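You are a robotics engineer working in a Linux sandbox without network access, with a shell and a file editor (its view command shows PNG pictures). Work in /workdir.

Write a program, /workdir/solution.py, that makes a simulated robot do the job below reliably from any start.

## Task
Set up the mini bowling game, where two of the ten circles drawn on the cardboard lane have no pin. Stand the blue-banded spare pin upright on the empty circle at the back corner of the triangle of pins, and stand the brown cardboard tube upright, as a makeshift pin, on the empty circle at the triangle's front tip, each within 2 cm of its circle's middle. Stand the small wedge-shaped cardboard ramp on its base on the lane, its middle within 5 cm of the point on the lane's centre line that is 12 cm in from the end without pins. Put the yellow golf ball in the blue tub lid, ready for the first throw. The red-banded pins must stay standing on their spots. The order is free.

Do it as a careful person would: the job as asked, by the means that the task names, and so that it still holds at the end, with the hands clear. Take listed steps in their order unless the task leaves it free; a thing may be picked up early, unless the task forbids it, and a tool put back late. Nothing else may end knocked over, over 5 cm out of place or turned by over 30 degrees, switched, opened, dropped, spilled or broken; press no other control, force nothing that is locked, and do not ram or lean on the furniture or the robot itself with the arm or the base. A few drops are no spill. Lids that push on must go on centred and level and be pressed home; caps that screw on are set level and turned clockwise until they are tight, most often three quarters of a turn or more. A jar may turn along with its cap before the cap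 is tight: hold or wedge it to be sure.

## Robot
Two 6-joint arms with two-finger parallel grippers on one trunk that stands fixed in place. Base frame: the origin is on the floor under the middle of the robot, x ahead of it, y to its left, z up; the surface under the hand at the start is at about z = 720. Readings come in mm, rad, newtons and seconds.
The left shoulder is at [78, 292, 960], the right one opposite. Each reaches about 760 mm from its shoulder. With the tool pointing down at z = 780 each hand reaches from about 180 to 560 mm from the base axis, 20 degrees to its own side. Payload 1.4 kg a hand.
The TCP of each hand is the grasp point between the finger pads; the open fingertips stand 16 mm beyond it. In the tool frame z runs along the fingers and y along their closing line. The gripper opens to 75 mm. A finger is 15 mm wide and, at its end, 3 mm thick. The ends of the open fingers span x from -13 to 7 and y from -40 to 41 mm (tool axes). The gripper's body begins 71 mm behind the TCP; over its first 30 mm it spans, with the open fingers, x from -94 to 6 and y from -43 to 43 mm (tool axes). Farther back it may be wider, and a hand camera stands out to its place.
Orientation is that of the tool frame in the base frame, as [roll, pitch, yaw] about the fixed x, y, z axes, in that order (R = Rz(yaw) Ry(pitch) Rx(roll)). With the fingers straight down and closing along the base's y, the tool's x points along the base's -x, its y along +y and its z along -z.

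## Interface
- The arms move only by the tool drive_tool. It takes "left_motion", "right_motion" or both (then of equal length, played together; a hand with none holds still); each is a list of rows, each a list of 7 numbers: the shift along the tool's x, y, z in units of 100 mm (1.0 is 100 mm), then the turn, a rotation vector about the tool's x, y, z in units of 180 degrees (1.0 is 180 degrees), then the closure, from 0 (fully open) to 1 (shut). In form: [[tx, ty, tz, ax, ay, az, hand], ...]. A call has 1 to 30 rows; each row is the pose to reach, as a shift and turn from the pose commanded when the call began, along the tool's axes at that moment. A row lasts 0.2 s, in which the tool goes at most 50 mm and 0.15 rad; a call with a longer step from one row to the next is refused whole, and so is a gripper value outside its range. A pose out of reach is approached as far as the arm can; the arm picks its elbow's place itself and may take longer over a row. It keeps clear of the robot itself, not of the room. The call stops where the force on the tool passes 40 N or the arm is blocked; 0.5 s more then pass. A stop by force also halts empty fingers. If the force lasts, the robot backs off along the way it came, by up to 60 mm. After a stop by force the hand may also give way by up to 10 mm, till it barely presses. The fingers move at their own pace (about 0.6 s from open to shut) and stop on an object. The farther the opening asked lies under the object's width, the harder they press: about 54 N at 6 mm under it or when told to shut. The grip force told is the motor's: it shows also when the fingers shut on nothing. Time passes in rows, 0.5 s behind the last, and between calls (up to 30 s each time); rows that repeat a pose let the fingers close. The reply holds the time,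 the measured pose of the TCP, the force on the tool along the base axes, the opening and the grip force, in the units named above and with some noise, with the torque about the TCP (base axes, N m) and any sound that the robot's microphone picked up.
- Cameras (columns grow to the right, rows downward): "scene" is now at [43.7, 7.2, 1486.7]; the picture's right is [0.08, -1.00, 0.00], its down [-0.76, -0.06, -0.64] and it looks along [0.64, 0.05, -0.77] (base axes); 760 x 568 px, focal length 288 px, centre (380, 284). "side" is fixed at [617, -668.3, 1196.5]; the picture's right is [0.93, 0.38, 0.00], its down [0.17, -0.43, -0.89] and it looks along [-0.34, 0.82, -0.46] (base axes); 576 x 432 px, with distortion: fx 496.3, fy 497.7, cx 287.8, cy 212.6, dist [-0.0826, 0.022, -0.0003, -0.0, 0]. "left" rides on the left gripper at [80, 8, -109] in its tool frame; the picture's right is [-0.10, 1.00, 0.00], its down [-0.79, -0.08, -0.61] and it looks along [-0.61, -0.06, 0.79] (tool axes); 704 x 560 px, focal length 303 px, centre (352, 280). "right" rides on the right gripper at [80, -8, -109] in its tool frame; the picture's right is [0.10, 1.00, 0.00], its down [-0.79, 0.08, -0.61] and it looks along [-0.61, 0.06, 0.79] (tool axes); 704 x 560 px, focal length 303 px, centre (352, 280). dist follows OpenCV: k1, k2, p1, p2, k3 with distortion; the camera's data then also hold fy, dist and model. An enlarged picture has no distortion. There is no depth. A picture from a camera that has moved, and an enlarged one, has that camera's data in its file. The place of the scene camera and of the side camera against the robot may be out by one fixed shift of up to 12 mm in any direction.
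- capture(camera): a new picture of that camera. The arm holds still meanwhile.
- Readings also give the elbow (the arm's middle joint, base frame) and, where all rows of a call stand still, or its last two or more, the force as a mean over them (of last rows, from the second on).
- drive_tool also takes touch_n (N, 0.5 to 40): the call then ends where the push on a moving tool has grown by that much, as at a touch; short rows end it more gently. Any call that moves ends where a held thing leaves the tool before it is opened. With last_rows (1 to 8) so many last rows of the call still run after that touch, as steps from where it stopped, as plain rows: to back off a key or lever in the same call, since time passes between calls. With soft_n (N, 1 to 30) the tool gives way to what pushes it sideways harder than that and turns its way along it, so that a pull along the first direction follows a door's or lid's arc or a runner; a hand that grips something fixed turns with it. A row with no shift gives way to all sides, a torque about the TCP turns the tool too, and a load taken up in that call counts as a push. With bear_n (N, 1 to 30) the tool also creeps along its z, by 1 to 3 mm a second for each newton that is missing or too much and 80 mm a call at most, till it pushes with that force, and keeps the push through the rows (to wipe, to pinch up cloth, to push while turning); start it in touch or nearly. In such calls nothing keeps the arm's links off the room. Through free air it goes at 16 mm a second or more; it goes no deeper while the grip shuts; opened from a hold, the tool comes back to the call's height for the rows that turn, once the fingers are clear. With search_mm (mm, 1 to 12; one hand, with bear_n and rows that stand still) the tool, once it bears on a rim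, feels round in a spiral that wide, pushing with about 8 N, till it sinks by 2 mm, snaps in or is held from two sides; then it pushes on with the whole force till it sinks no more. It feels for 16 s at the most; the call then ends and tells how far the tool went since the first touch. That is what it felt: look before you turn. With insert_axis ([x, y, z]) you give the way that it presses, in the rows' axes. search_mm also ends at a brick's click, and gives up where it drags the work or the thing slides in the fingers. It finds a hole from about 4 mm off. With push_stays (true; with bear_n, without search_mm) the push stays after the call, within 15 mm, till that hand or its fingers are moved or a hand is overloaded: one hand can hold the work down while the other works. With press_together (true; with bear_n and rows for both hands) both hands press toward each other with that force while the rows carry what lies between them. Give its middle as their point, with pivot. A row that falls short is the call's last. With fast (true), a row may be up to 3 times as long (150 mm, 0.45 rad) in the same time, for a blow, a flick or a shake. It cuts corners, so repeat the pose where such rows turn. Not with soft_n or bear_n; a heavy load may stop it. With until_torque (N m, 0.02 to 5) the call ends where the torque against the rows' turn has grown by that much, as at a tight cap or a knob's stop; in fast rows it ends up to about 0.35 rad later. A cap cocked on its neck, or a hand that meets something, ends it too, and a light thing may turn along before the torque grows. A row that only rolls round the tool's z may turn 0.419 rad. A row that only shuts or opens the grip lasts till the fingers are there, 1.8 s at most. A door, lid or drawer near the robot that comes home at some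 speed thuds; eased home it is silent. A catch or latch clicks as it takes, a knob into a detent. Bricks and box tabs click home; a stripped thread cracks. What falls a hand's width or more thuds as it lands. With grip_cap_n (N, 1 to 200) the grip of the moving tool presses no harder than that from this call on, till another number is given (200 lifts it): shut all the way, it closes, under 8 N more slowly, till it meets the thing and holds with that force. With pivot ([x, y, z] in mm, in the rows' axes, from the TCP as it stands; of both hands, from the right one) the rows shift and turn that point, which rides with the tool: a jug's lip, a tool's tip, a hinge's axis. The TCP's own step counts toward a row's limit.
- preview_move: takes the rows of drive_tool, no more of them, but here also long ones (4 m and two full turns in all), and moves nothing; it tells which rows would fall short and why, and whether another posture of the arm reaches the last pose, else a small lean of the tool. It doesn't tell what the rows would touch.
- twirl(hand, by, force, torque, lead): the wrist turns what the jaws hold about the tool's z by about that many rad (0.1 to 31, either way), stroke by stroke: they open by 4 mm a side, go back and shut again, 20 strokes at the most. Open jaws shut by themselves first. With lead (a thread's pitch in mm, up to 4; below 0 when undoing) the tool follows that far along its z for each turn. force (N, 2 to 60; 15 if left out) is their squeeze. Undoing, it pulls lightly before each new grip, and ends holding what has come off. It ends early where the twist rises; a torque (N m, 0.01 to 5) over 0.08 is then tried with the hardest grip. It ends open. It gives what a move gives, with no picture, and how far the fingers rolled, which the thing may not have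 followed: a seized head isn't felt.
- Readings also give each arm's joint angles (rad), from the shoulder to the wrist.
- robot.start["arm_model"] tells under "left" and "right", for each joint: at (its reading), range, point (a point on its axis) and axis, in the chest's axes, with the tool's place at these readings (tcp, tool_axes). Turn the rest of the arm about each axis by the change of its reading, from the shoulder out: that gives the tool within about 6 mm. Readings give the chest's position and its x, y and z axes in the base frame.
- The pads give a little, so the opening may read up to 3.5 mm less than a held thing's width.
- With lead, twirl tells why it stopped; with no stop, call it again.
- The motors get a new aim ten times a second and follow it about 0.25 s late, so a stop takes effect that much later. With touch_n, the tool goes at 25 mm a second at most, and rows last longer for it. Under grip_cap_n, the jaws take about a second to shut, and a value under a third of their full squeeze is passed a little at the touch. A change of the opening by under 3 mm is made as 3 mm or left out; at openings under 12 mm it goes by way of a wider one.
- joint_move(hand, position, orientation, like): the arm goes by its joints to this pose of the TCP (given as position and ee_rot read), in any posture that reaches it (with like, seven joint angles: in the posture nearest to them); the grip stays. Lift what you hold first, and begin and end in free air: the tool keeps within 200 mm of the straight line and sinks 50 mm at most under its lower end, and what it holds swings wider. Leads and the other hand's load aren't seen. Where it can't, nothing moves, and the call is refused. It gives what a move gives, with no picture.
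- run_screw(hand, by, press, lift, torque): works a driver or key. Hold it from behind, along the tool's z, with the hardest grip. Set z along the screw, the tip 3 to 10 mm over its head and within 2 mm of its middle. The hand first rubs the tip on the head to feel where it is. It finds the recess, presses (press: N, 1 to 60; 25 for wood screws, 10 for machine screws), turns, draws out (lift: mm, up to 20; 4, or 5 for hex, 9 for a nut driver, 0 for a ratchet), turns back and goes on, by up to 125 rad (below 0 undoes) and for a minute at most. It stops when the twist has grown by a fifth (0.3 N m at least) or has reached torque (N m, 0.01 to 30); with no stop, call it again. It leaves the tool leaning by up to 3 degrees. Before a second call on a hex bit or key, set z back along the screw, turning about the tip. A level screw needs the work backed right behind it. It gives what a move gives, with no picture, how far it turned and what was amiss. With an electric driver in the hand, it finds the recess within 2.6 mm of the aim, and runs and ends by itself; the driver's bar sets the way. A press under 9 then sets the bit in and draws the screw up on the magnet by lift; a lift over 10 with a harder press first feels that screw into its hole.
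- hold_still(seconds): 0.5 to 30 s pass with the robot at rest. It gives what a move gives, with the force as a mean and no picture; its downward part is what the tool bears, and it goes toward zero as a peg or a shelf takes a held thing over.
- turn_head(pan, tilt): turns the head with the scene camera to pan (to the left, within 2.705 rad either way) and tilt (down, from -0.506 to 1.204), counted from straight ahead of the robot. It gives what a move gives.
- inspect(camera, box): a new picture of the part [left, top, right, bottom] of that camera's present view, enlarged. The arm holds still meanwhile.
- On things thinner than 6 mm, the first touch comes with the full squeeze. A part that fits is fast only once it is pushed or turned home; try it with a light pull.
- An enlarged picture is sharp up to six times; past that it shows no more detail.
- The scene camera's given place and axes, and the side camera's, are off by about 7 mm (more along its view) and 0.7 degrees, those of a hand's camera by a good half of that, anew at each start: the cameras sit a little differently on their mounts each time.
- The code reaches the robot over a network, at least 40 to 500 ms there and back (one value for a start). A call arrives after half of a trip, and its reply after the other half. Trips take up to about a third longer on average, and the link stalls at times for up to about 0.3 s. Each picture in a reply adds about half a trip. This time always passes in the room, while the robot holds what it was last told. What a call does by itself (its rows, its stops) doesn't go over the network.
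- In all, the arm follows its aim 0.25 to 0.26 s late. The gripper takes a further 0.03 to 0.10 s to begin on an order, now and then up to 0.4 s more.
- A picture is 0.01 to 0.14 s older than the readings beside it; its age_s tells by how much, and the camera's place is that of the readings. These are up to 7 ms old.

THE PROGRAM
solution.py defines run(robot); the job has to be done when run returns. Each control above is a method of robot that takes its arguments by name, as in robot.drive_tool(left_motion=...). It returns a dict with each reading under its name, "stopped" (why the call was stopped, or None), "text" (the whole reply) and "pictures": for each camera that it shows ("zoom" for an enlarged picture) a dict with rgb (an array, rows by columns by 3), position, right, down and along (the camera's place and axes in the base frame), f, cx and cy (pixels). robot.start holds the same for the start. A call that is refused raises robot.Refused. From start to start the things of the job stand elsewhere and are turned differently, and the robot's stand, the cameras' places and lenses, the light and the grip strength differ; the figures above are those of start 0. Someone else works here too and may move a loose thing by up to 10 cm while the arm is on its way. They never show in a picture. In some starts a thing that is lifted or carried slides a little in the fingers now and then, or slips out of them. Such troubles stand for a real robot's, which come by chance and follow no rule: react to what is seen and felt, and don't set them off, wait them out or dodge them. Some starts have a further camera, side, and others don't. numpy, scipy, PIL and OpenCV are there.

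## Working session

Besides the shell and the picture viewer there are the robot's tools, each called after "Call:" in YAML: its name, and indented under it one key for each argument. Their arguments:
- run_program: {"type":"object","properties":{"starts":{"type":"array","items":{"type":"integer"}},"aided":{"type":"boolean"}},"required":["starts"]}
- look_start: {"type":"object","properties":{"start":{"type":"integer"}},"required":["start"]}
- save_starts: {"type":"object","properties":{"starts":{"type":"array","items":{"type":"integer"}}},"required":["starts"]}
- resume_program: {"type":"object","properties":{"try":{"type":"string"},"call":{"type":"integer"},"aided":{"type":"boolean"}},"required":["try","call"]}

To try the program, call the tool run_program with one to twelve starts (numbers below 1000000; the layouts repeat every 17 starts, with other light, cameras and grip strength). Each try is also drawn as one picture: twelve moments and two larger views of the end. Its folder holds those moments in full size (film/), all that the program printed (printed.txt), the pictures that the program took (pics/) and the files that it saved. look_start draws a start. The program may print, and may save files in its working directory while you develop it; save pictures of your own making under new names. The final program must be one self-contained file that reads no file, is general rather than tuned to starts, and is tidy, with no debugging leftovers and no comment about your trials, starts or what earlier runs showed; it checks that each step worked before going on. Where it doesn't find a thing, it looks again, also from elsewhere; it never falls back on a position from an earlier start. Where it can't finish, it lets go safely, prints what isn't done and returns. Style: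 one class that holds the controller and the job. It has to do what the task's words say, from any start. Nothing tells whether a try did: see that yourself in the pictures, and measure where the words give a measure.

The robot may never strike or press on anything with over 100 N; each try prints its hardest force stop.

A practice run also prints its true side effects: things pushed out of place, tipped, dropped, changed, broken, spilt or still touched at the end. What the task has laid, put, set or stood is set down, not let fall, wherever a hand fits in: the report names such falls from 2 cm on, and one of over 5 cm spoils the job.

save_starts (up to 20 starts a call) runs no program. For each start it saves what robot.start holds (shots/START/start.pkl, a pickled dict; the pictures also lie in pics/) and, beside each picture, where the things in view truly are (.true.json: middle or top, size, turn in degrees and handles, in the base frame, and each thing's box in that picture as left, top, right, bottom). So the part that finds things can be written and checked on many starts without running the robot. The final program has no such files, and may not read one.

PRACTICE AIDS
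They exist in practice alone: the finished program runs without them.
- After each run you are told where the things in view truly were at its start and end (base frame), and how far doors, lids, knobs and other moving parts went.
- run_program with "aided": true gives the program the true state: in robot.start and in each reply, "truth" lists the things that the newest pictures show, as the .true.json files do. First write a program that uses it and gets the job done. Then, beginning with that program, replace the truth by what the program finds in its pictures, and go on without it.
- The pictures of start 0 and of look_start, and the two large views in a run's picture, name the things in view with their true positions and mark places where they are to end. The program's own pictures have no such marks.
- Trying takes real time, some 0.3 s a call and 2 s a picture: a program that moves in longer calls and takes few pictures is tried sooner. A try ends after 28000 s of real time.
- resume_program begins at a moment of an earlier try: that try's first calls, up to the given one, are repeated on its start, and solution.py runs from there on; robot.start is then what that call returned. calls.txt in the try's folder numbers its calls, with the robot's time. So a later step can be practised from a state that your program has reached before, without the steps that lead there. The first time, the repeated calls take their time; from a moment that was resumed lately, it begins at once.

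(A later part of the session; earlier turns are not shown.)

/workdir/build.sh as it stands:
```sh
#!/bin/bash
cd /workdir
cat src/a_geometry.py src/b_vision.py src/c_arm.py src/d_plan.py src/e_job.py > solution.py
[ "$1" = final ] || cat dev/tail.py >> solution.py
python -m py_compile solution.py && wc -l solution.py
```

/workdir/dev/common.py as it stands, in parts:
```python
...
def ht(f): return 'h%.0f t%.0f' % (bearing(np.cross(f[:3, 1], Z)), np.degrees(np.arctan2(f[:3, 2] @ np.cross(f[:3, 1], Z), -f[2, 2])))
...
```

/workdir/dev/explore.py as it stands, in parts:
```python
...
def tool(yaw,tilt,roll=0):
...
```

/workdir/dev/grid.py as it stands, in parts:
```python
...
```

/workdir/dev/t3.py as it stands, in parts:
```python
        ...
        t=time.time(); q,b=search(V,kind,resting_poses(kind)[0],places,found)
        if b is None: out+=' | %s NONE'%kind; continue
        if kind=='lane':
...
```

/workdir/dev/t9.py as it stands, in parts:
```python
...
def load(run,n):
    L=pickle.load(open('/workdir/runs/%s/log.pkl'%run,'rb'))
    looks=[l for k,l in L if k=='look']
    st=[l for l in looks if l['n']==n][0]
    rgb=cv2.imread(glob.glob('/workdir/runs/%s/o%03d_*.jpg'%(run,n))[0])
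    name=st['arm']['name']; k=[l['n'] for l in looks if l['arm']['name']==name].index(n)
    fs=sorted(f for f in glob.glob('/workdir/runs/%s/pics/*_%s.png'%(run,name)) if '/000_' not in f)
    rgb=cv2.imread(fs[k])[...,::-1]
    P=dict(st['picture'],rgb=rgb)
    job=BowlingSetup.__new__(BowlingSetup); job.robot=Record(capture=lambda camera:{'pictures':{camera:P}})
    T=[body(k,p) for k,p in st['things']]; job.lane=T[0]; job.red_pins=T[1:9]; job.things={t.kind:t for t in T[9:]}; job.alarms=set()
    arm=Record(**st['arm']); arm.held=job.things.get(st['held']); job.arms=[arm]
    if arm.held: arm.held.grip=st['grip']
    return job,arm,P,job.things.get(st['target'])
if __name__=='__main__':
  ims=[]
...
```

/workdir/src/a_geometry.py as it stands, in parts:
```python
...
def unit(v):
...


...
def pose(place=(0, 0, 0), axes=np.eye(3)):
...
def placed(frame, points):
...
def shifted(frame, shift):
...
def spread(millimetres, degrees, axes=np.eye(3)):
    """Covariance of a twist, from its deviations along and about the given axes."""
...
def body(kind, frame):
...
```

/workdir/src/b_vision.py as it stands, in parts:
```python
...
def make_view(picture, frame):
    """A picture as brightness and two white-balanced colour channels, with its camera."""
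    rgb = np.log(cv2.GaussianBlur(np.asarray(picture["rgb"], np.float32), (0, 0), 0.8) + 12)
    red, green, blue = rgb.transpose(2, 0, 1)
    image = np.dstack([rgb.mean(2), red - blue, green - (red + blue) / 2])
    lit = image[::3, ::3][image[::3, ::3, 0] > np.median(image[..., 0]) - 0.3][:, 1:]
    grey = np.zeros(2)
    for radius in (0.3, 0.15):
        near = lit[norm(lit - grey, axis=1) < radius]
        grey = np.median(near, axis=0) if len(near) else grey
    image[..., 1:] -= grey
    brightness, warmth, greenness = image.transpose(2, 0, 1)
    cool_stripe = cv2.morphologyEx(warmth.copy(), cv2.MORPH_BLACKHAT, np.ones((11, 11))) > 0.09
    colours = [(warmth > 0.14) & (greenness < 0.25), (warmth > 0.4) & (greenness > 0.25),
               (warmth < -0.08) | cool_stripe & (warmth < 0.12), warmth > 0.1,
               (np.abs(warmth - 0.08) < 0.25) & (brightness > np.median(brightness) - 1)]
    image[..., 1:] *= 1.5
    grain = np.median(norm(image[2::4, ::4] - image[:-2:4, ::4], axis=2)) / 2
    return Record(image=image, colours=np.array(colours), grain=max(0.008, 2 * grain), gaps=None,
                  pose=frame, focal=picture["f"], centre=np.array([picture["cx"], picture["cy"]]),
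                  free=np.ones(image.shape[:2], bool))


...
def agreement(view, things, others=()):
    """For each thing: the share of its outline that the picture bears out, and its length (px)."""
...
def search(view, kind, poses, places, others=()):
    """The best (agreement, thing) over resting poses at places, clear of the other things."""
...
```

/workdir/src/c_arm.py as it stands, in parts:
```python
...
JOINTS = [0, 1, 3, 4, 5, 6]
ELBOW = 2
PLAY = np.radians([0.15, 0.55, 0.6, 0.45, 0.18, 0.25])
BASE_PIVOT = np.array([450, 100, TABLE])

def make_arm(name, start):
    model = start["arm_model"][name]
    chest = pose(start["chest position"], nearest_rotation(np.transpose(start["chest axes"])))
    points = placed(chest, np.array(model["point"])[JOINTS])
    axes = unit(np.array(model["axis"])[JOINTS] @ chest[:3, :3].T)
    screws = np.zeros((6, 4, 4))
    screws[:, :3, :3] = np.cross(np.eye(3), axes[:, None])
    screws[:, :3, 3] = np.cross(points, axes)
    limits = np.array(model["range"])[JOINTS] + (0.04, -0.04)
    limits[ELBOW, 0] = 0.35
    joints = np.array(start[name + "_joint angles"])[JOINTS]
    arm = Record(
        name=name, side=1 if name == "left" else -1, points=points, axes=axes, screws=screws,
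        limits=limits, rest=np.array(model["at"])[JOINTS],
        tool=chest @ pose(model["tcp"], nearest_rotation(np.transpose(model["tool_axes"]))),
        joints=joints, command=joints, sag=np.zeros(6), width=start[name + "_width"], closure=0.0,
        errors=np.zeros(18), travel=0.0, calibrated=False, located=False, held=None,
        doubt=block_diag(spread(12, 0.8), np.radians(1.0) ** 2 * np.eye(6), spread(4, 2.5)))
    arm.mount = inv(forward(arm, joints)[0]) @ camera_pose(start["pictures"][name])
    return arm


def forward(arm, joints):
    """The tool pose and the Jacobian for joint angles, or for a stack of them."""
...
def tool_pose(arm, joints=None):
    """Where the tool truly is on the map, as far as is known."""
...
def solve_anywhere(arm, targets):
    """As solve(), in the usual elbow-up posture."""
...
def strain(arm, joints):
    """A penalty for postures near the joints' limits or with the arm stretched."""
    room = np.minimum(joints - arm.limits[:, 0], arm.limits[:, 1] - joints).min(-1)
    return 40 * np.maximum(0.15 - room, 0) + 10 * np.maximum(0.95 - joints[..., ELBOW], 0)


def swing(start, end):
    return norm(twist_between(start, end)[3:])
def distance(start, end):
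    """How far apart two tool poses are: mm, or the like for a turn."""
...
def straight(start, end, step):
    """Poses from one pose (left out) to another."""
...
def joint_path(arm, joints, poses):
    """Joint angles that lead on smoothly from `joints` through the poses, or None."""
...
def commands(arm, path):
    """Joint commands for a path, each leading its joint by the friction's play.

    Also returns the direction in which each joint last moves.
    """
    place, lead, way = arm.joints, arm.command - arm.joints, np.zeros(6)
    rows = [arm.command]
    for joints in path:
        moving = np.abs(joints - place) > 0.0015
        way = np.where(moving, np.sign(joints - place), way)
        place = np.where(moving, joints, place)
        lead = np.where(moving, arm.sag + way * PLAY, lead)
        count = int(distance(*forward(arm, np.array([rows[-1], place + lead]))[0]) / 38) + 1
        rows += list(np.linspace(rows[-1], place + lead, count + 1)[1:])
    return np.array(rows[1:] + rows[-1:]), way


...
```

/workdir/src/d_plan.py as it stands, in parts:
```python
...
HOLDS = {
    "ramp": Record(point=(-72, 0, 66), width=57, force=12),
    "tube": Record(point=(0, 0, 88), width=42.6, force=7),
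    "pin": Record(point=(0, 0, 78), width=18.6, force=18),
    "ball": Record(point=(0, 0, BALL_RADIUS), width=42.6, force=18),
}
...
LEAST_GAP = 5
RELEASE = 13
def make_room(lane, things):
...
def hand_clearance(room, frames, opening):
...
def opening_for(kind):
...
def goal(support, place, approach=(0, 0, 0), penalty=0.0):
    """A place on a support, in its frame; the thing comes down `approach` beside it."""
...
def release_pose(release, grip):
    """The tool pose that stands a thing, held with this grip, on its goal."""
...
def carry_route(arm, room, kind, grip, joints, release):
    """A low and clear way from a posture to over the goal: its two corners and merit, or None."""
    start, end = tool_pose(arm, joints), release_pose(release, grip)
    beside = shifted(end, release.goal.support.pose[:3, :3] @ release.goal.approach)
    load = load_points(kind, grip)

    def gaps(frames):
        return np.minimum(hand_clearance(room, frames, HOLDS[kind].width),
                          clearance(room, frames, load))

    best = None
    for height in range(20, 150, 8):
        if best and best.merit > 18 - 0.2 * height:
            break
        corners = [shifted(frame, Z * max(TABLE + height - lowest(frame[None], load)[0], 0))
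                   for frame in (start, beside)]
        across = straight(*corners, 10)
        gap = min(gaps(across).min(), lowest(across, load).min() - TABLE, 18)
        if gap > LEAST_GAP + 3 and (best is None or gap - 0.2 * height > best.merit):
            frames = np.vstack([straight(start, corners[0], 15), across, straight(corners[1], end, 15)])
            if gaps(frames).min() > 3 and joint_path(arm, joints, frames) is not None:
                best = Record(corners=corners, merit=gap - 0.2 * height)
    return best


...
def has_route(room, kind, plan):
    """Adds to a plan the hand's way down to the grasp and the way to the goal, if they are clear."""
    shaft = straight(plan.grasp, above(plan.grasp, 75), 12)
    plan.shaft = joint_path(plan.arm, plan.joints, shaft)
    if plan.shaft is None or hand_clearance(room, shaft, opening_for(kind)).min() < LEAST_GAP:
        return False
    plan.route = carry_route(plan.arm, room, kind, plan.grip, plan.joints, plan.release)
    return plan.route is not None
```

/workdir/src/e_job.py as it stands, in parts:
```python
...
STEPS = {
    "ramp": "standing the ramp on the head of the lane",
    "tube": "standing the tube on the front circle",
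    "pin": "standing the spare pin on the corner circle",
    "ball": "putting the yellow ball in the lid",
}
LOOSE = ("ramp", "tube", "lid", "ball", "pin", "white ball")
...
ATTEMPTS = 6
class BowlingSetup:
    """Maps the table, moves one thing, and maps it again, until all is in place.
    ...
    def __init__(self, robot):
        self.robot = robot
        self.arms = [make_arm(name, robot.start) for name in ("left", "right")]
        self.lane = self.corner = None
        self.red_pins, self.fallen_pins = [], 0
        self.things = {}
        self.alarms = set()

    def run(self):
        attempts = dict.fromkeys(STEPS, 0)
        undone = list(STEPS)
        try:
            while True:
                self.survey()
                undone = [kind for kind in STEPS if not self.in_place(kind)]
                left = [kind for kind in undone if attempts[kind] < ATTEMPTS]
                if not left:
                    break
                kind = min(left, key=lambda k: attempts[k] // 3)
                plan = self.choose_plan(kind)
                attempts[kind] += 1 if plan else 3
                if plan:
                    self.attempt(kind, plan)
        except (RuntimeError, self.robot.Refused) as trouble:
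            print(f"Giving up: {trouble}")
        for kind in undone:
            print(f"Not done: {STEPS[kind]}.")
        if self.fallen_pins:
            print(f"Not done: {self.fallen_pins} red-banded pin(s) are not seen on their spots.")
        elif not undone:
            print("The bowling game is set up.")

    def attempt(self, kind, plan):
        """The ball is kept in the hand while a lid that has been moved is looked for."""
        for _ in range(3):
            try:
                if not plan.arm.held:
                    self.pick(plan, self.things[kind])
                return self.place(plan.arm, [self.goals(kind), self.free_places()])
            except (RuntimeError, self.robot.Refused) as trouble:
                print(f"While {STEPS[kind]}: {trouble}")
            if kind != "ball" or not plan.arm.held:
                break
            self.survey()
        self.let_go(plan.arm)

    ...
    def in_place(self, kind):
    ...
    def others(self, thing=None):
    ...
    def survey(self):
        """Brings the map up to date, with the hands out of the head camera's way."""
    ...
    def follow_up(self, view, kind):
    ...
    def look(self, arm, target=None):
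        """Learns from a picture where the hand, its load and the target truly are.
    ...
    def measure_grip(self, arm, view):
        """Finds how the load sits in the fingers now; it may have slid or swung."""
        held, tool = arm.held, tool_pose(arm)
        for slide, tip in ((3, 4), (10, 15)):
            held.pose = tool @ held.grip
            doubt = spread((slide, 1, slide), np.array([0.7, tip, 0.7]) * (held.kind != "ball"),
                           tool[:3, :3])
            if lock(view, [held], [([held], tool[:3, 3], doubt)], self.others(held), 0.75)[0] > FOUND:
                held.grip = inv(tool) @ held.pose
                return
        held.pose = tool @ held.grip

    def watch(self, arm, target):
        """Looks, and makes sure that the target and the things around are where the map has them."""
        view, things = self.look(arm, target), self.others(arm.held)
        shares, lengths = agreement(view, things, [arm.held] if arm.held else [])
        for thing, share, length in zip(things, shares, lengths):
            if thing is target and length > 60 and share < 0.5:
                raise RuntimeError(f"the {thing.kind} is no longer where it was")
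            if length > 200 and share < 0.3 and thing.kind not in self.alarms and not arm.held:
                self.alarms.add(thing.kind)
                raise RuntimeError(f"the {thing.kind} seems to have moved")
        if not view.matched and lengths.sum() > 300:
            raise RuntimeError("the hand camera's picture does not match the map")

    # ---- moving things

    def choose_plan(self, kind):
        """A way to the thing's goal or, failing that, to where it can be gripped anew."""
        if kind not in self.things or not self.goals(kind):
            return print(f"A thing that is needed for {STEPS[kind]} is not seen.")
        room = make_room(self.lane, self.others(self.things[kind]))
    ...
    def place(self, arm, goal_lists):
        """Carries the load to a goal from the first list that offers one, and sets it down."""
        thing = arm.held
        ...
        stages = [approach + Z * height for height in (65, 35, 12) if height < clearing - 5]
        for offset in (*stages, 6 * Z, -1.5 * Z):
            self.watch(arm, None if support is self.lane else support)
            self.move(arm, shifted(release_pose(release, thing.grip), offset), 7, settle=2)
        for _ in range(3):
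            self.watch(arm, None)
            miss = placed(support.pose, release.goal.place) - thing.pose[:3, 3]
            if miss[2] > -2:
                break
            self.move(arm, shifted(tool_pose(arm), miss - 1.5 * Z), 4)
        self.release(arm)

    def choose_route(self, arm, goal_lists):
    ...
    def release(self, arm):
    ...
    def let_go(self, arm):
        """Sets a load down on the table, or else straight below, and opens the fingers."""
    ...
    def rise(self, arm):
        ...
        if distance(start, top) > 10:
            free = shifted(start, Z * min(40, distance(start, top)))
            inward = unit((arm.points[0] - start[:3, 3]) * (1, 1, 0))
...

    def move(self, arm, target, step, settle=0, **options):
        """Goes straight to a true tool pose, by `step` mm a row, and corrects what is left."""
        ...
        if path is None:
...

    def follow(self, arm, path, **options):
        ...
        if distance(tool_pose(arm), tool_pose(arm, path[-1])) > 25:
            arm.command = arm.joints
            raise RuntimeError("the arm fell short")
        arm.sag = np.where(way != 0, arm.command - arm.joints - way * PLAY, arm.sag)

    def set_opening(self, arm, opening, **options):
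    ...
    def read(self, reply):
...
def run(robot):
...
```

```bash
cd /workdir && grep -H dgrip runs/00[678]*/trace.txt | python -c "
import sys,re,numpy as np
R=[]
for l in sys.stdin:
    m=re.search(r'dgrip \[(.*?)\] \[(.*?)\]',l); a,b=[np.array(x.split(),float) for x in m.groups()]
    R.append((np.linalg.norm(a)+np.linalg.norm(b),l[5:17],re.search(r'look \d+',l)[0],l[l.index('| held'):].strip()[:90]))
for r in sorted(R,key=lambda r:-r[0])[:10]: print(*r[1:])"
python - <<'EOF'
def sub(f,a,b):
    s=open(f).read(); assert s.count(a)==1,(f,a); open(f,'w').write(s.replace(a,b))
v='src/b_vision.py'
sub(v,'''    colours = [(warmth > 0.14) & (greenness < 0.25), (warmth > 0.4) & (greenness > 0.25),
               (warmth < -0.08) | cool_stripe & (warmth < 0.12), warmth > 0.1,
               (np.abs(warmth - 0.08) < 0.25) & (brightness > np.median(brightness) - 1)]
''','''    yellow = (warmth > 0.25) & (greenness > 0.27 * warmth + 0.02)
    colours = [(warmth > 0.14) & ~yellow, yellow,
               (warmth < -0.08) | cool_stripe & (warmth < 0.12), warmth > 0.1,
               (np.abs(warmth - 0.08) < 0.25) & (brightness > np.median(brightness) - 1)]
''')
c='src/c_arm.py'
sub(c,'limits[ELBOW, 0] = 0.35','limits[ELBOW, 0] = 0.3')
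sub(c,'''ELBOW = 2
''','''ELBOW = 2
LEAST_BEND = 0.58
''')
sub(c,'''        joints=joints, command=joints, sag=np.zeros(6), width=start[name + "_width"], closure=0.0,
        errors=np.zeros(18), travel=0.0, calibrated=False, located=False, held=None,
''','''        joints=joints, command=joints, sag=np.zeros(6), play=PLAY, width=start[name + "_width"],
        closure=0.0, errors=np.zeros(18), travel=0.0, calibrated=False, located=False, held=None,
''')
sub(c,'''    """A penalty for postures near the joints' limits or with the arm stretched."""
    room = np.minimum(joints - arm.limits[:, 0], arm.limits[:, 1] - joints).min(-1)
    return 40 * np.maximum(0.15 - room, 0) + 10 * np.maximum(0.95 - joints[..., ELBOW], 0)
''','''    """A penalty for postures near the joints' limits or with the arm stretched."""
    room = np.minimum(joints - arm.limits[:, 0], arm.limits[:, 1] - joints).min(-1)
    bend = joints[..., ELBOW]
    penalty = 40 * np.maximum(0.15 - room, 0) + 10 * np.maximum(0.95 - bend, 0)
    return np.where(bend > LEAST_BEND, penalty, np.inf)
''')
sub(c,'''    Also returns the direction in which each joint last moves.
''','''    A stretched arm is moved slowly, since its hand dips when its joints turn fast.
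    Also returns the direction in which each joint last moves.
''')
sub(c,'''        lead = np.where(moving, arm.sag + way * PLAY, lead)
        count = int(distance(*forward(arm, np.array([rows[-1], place + lead]))[0]) / 38) + 1
        rows += list(np.linspace(rows[-1], place + lead, count + 1)[1:])
    return np.array(rows[1:] + rows[-1:]), way
''','''        lead = np.where(moving, arm.sag + way * arm.play, lead)
        ends = np.array([rows[-1], place + lead])
        pace = 0.03 + 0.2 * max(place[ELBOW] - 0.75, 0)
        count = max(distance(*forward(arm, ends)[0]) / 38, np.ptp(ends, axis=0).max() / pace)
        rows += list(np.linspace(*ends, int(count) + 2)[1:])
    return np.array(rows[1:] + rows[-1:]), way


def learn_friction(arm, way):
    """Adjusts the leads by where the joints came to rest after moving in these directions."""
    surprise = np.abs(way) * (arm.command - arm.joints - arm.sag - way * arm.play)
    arm.sag = np.clip(arm.sag + 0.5 * surprise, -0.016, 0.016)
    arm.play = np.clip(arm.play + 0.15 * way * surprise, 0.3 * PLAY, 1.8 * PLAY)
''')
p='src/d_plan.py'
sub(p,'''            if gaps(frames).min() > 3 and joint_path(arm, joints, frames) is not None:
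                best = Record(corners=corners, merit=gap - 0.2 * height)
    return best
''','''            path = joint_path(arm, joints, frames) if gaps(frames).min() > 3 else None
            if path is not None:
                merit = gap - 0.2 * height - strain(arm, path).max() / 2
                if merit > (best.merit if best else -np.inf):
                    best = Record(corners=corners, merit=merit)
    return best
''')
sub(p,'''    if plan.shaft is None or hand_clearance(room, shaft, opening_for(kind)).min() < LEAST_GAP:
        return False
''','''    if (plan.shaft is None or np.isinf(strain(plan.arm, plan.shaft)).any()
            or hand_clearance(room, shaft, opening_for(kind)).min() < LEAST_GAP):
        return False
''')
j='src/e_job.py'
s=open(j).read()
a=s.index('    def run(self):'); b=s.index('    def attempt(')
s=s[:a]+'''    def run(self):
        attempts, mishaps, undone = dict.fromkeys(STEPS, 0), 0, list(STEPS)
        while mishaps < ATTEMPTS:
            try:
                self.survey()
                undone = [kind for kind in STEPS if not self.in_place(kind)]
                left = [kind for kind in undone if attempts[kind] < ATTEMPTS]
                if not left:
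                    break
                kind = min(left, key=lambda k: attempts[k] // 3)
                plan = self.choose_plan(kind)
                attempts[kind] += 1 if plan else 3
                if plan:
                    self.attempt(kind, plan)
            except self.troubles as trouble:
                print(f"While looking over the table: {trouble}")
                mishaps += 1
                for arm in self.arms:
                    self.let_go(arm)
        for kind in undone:
            print(f"Not done: {STEPS[kind]}.")
        if self.fallen_pins:
            print(f"Not done: {self.fallen_pins} red-banded pin(s) are not seen on their spots.")
        elif not undone:
            print("The bowling game is set up.")

'''+s[b:]
s=s.replace('except (RuntimeError, self.robot.Refused) as trouble','except self.troubles as trouble')
open(j,'w').write(s)
sub(j,'''        self.robot = robot
''','''        self.robot, self.troubles = robot, (RuntimeError, robot.Refused)
''')
sub(j,'''            doubt = spread((slide, 1, slide), np.array([0.7, tip, 0.7]) * (held.kind != "ball"),
                           tool[:3, :3])
''','''            doubt = spread((slide, 1, slide), (0.7, tip, 0.7), tool[:3, :3])
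            if held.kind == "ball":
                doubt = spread((0.1, 0.1, slide), 0)
''')
s=open(j).read()
a=s.index('        view, things = self.look(arm, target), self.others(arm.held)'); b=s.index('    # ---- moving things')
s=s[:a]+'''        view = self.look(arm, target)
        if not view.matched:
            self.read(self.robot.hold_still(seconds=2))
            arm.travel += 450
            view = self.look(arm, target)
        things = self.others(arm.held)
        shares, lengths = agreement(view, things, [arm.held] if arm.held else [])
        if not view.matched and lengths.sum() > 300:
            raise RuntimeError("the hand camera's picture does not match the map")
        for thing, share, length in zip(things, shares, lengths):
            if thing is target and length > 60 and share < 0.5:
                raise RuntimeError(f"the {thing.kind} is no longer where it was")
            if (length > 120 and share < 0.3 and thing.kind in self.trusted and not arm.held
                    and not self.follow_up(view, thing.kind)):
                self.trusted.remove(thing.kind)
                raise RuntimeError(f"the {thing.kind} seems to have moved")

'''+s[b:]
open(j,'w').write(s)
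sub(j,'self.alarms = set()','self.trusted = set(LOOSE)')
sub(j,'''        for offset in (*stages, 6 * Z, -1.5 * Z):
            self.watch(arm, None if support is self.lane else support)
            self.move(arm, shifted(release_pose(release, thing.grip), offset), 7, settle=2)
        for _ in range(3):
            self.watch(arm, None)
            miss = placed(support.pose, release.goal.place) - thing.pose[:3, 3]
            if miss[2] > -2:
                break
            self.move(arm, shifted(tool_pose(arm), miss - 1.5 * Z), 4)
        self.release(arm)
''','''        for offset in (*stages, 6 * Z):
            self.watch(arm, None if support is self.lane else support)
            self.move(arm, shifted(release_pose(release, thing.grip), offset), 7, settle=2)
        for stroke in range(4):
            self.watch(arm, None)
            start, end = tool_pose(arm), release_pose(release, thing.grip)
            if stroke and start[2, 3] - end[2, 3] < 1.5:
                break
            self.move(arm, shifted(end, -1.5 * Z), 4)
            if stroke and start[2, 3] - tool_pose(arm)[2, 3] < 0.7:
                break
        self.release(arm)
''')
s=open(j).read()
a=s.index('            free = shifted(start, Z * min(40'); b=s.index('    def move(self')
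s=s[:a]+'''            free = shifted(start, Z * min(48, distance(start, top)))
            inward = unit((arm.points[0] - start[:3, 3]) * (1, 1, 0))
            ways = [np.vstack([straight(start, free, 8), straight(free, shifted(top, back * inward), 15)])
                    for back in (0, 20, 45, 100)]
            paths = [joint_path(arm, arm.joints, way) for way in ways]
            paths = [path for path in paths if path is not None]
            if paths:
                self.follow(arm, max(paths, key=lambda path: min(path[-1, ELBOW], 0.7)))

'''+s[b:]
open(j,'w').write(s)
sub(j,'''            arm.command = arm.joints
            raise RuntimeError("the arm fell short")
        arm.sag = np.where(way != 0, arm.command - arm.joints - way * PLAY, arm.sag)
''','''            arm.command, arm.sag = arm.joints, np.zeros(6)
            raise RuntimeError("the arm fell short")
        learn_friction(arm, way)
''')
sub('dev/t9.py','job.alarms=set()','job.trusted=set(LOOSE)')
EOF
cd dev; cat > t6.py <<'EOF'
from common import *
from multiprocessing import Pool
def job_of(d):
    L=pickle.load(open(d+'/log.pkl','rb')); looks=[l for k,l in L if k=='look']
    job=BowlingSetup.__new__(BowlingSetup); T=[body(k,p) for k,p in looks[0]['things']]
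    job.lane=T[0]; job.red_pins=T[1:9]; job.things={t.kind:t for t in T[9:]}; job.corner=9
    st=pickle.load(open('/workdir/shots/0/start.pkl','rb')); job.arms=[make_arm(n,st) for n in ('left','right')]
    for arm in job.arms:
        own=[l['arm'] for l in looks if l['arm']['name']==arm.name]
        if own and ERR: arm.errors=own[min(5,len(own)-1)]['errors']
    job.robot_allows=lambda *a:True
    return job
ERR=True
def one(d):
    job=job_of(d); out=d[-7:]+' %s'%job.lane.pose[:2,3].round()
    for kind in STEPS:
        t=time.time(); r=job.choose_plan(kind)
        if not r: out+=' | %s NONE'%kind; continue
        end=release_pose(r.release,r.grip); room=make_room(job.lane,job.others(job.things[kind]))
        out+=' | %s %s %s>%s g%.0f,%.0f e%.2f %s%.0fs'%(kind[0],r.arm.name[0],ht(r.grasp).replace(' ',''),ht(end).split()[0],hand_clearance(room,r.grasp[None],opening_for(kind))[0],hand_clearance(room,end[None],HOLDS[kind].width+RELEASE)[0],solve_anywhere(r.arm,[r.route.corners[1]])[0][0,2],'ASIDE ' if r.release.goal.place[2]==0 else '',time.time()-t)
        job.things[kind].pose=end@r.grip
    return out
if __name__=='__main__':
    ds=[d for a in sys.argv[1:] for d in sorted(glob.glob('/workdir/runs/'+a))]
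    with Pool(2) as p:
        for o in p.imap(one,ds): print(o,flush=True)
EOF
OMP_NUM_THREADS=1 python t6.py '00[678]_*'
```

```text
008_start31/ look 22 | held [631.  156.9 780.4] lean 0.2 dgrip [5.1 0.1 6.4] [ 0.  -0.1 -0. ] 5.1s
008_start29/ look 22 | held [568.6 198.8 781.5] lean 1.2 dgrip [ 3.6 -0.1  4.6] [-0.1 -0.7  0.1] 3.0s
008_start21/ look 23 | held [383.7 193.  734.4] lean 0.5 dgrip [-2.6 -0.1  2.5] [-0.3  0.1  0.2] 2.9s
008_start26/ look 25 | held [330.9 207.7 734.6] lean 0.6 dgrip [-2.5  0.1  1.8] [-0.4  0.8  0.1] 2.6s
008_start20/ look 20 | held [343.3 198.9 734.5] lean 0.7 dgrip [-1.7 -0.1  1.8] [-0.1  1.1  0. ] 2.2s
008_start29/ look 20 | held [319.2 213.9 739.2] lean 0.9 dgrip [-1.6 -0.1  1.3] [-0.2  1.4  0.1] 2.8s
008_start26/ look 37 | held [393.2   6.5 732.4] lean 1.0 dgrip [-2.9 -0.1  0.4] [ 0.3 -0.1 -0.1] 4.2s
008_start25/ look 22 | held [369.3 178.8 736.9] lean 1.5 dgrip [-1.4  0.3  0.5] [-0.3  1.5  0.2] 2.0s
007_start5/t look 20 | held [333.4 190.5 735.4] lean 0.5 dgrip [-1.4 -0.4  1.8] [-0.   0.7  0. ] 2.5s
007_start15/ look 19 | held [308.8 142.9 735.3] lean 0.3 dgrip [-1.2 -0.3  2.1] [ 0.2  0.5 -0.1] 2.5s
_start0 [615. 129.] | r r h90t32>h60 g24,24 e0.82 11s | t l h-20t32>h-20 g24,11 e0.89 5s | p l h-10t15>h-30 g24,20 e1.01 4s | b l h-40t0>h-10 g22,22 e0.91 10s
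start13 [666. 168.] | r l h-94t38>h-60 g21,22 e0.84 8s | t l h-10t38>h-10 g24,11 e0.94 6s | p l h0t25>h0 g24,17 e1.14 5s | b l h-40t0>h-40 g21,22 e1.25 8s
start15 [554. 114.] | r r h90t25>h70 g24,24 e0.93 7s | t l h-60t25>h-70 g24,17 e0.69 5s | p l h-30t15>h-30 g24,20 e1.40 3s | b l h0t-35>h20 g24,12 e0.96 6s
_start2 [582. 126.] | r l h-98t25>h-69 g19,24 e0.89 7s | t l h-40t25>h-69 g24,17 e0.78 7s | p l h-10t15>h-29 g24,20 e1.42 5s | b r h150t-22>h60 g24,18 e1.72 8s
_start5 [551. 128.] | r r h83t25>h71 g24,24 e0.89 6s | t l h-40t25>h-69 g24,17 e0.67 6s | p l h-10t15>h-29 g24,20 e1.38 5s | b r h-10t-35>h30 g16,12 e1.65 6s
start18 [614. 112.] | r l h-87t32>h-60 g24,24 e1.01 7s | t l h-30t38>h-70 g24,15 e0.79 7s | p l h-20t15>h-30 g24,20 e1.18 8s | b r h30t0>h30 g22,22 e1.92 13s
start20 [563. 124.] | r r h-76t-35>h-90 g24,24 e0.87 12s | t l h-30t25>h-70 g24,17 e0.83 9s | p l h-10t15>h-10 g24,17 e1.45 7s | b l h-10t-35>h20 g24,12 e1.15 12s
start21 [605. 122.] | r r h82t32>h60 g24,24 e0.86 13s | t l h-50t38>h-20 g24,11 e1.06 7s | p l h-10t15>h-10 g24,17 e0.95 6s | b l h-60t0>h-100 g21,22 e0.86 14s
start23 [632. 120.] | r r h91t32>h61 g24,24 e0.89 11s | t l h-20t32>h-19 g24,11 e0.97 11s | p l h-10t15>h-29 g24,20 e1.09 8s | b l h-50t0>h-50 g21,22 e1.06 12s
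start24 [623. 112.] | r r h90t38>h60 g24,24 e0.95 10s | t l h-20t32>h-20 g24,11 e0.94 12s | p l h-10t15>h-30 g24,20 e1.07 6s | b l h-90t0>h-130 g21,22 e0.95 12s
start25 [604. 113.] | r r h87t32>h60 g24,24 e0.95 10s | t l h-60t38>h-70 g24,15 e0.58 9s | p l h-20t15>h-30 g24,20 e1.12 7s | b l h-50t-22>h-0 g19,18 e1.03 15s
start26 [574. 170.] | r l h-72t44>h-70 g24,24 e0.87 12s | t l h-30t15>h-70 g24,19 e0.67 9s | p l h10t0>h10 g24,16 e1.05 6s | b l h-50t-22>h-40 g17,18 e0.92 14s
start27 [670. 166.] | r r h90t44>h50 g24,24 e0.83 15s | t l h-10t44>h-20 g24,11 e0.97 7s | p l h10t25>h20 g24,18 e0.92 6s | b l h-40t0>h-40 g21,22 e1.21 12s
start28 [610. 170.] | r r h92t44>h70 g24,24 e1.00 11s | t l h-10t25>h0 g24,12 e0.73 7s | p l h10t15>h10 g24,17 e1.09 8s | b l h-50t0>h-50 g22,22 e1.50 12s
start29 [569. 169.] | r r h90t32>h70 g24,24 e0.99 11s | t l h-40t15>h-70 g24,19 e0.75 9s | p l h10t0>h10 g24,16 e0.99 7s | b l h-40t0>h-70 g22,22 e1.36 14s
start31 [633. 125.] | r r h90t38>h60 g24,24 e1.04 12s | t l h-10t25>h-0 g24,12 e0.61 7s | p l h-10t15>h-10 g24,17 e1.15 6s | b l h-40t0>h-40 g20,22 e1.49 14s
start33 [662. 157.] | r r h81t44>h50 g24,24 e0.85 14s | t l h-20t44>h-20 g24,11 e1.04 8s | p l h0t25>h-0 g24,17 e1.01 7s | b l h-20t0>h30 g22,22 e0.95 7s
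```

```bash
cd /workdir && ./build.sh && cd dev && cat > t12.py <<'EOF'
from t9 import *
for run,n in (('008_start21',17),('008_start23',40),('008_start26',19),('008_start29',29),('008_start20',42)):
    job,arm,P,t=load(run,n)
    try: job.watch(arm,t); print('ok')
    except RuntimeError as e: print(e)
EOF
python t12.py
```

```text
1590 solution.py
ok
ok
ok
ok
ok
```

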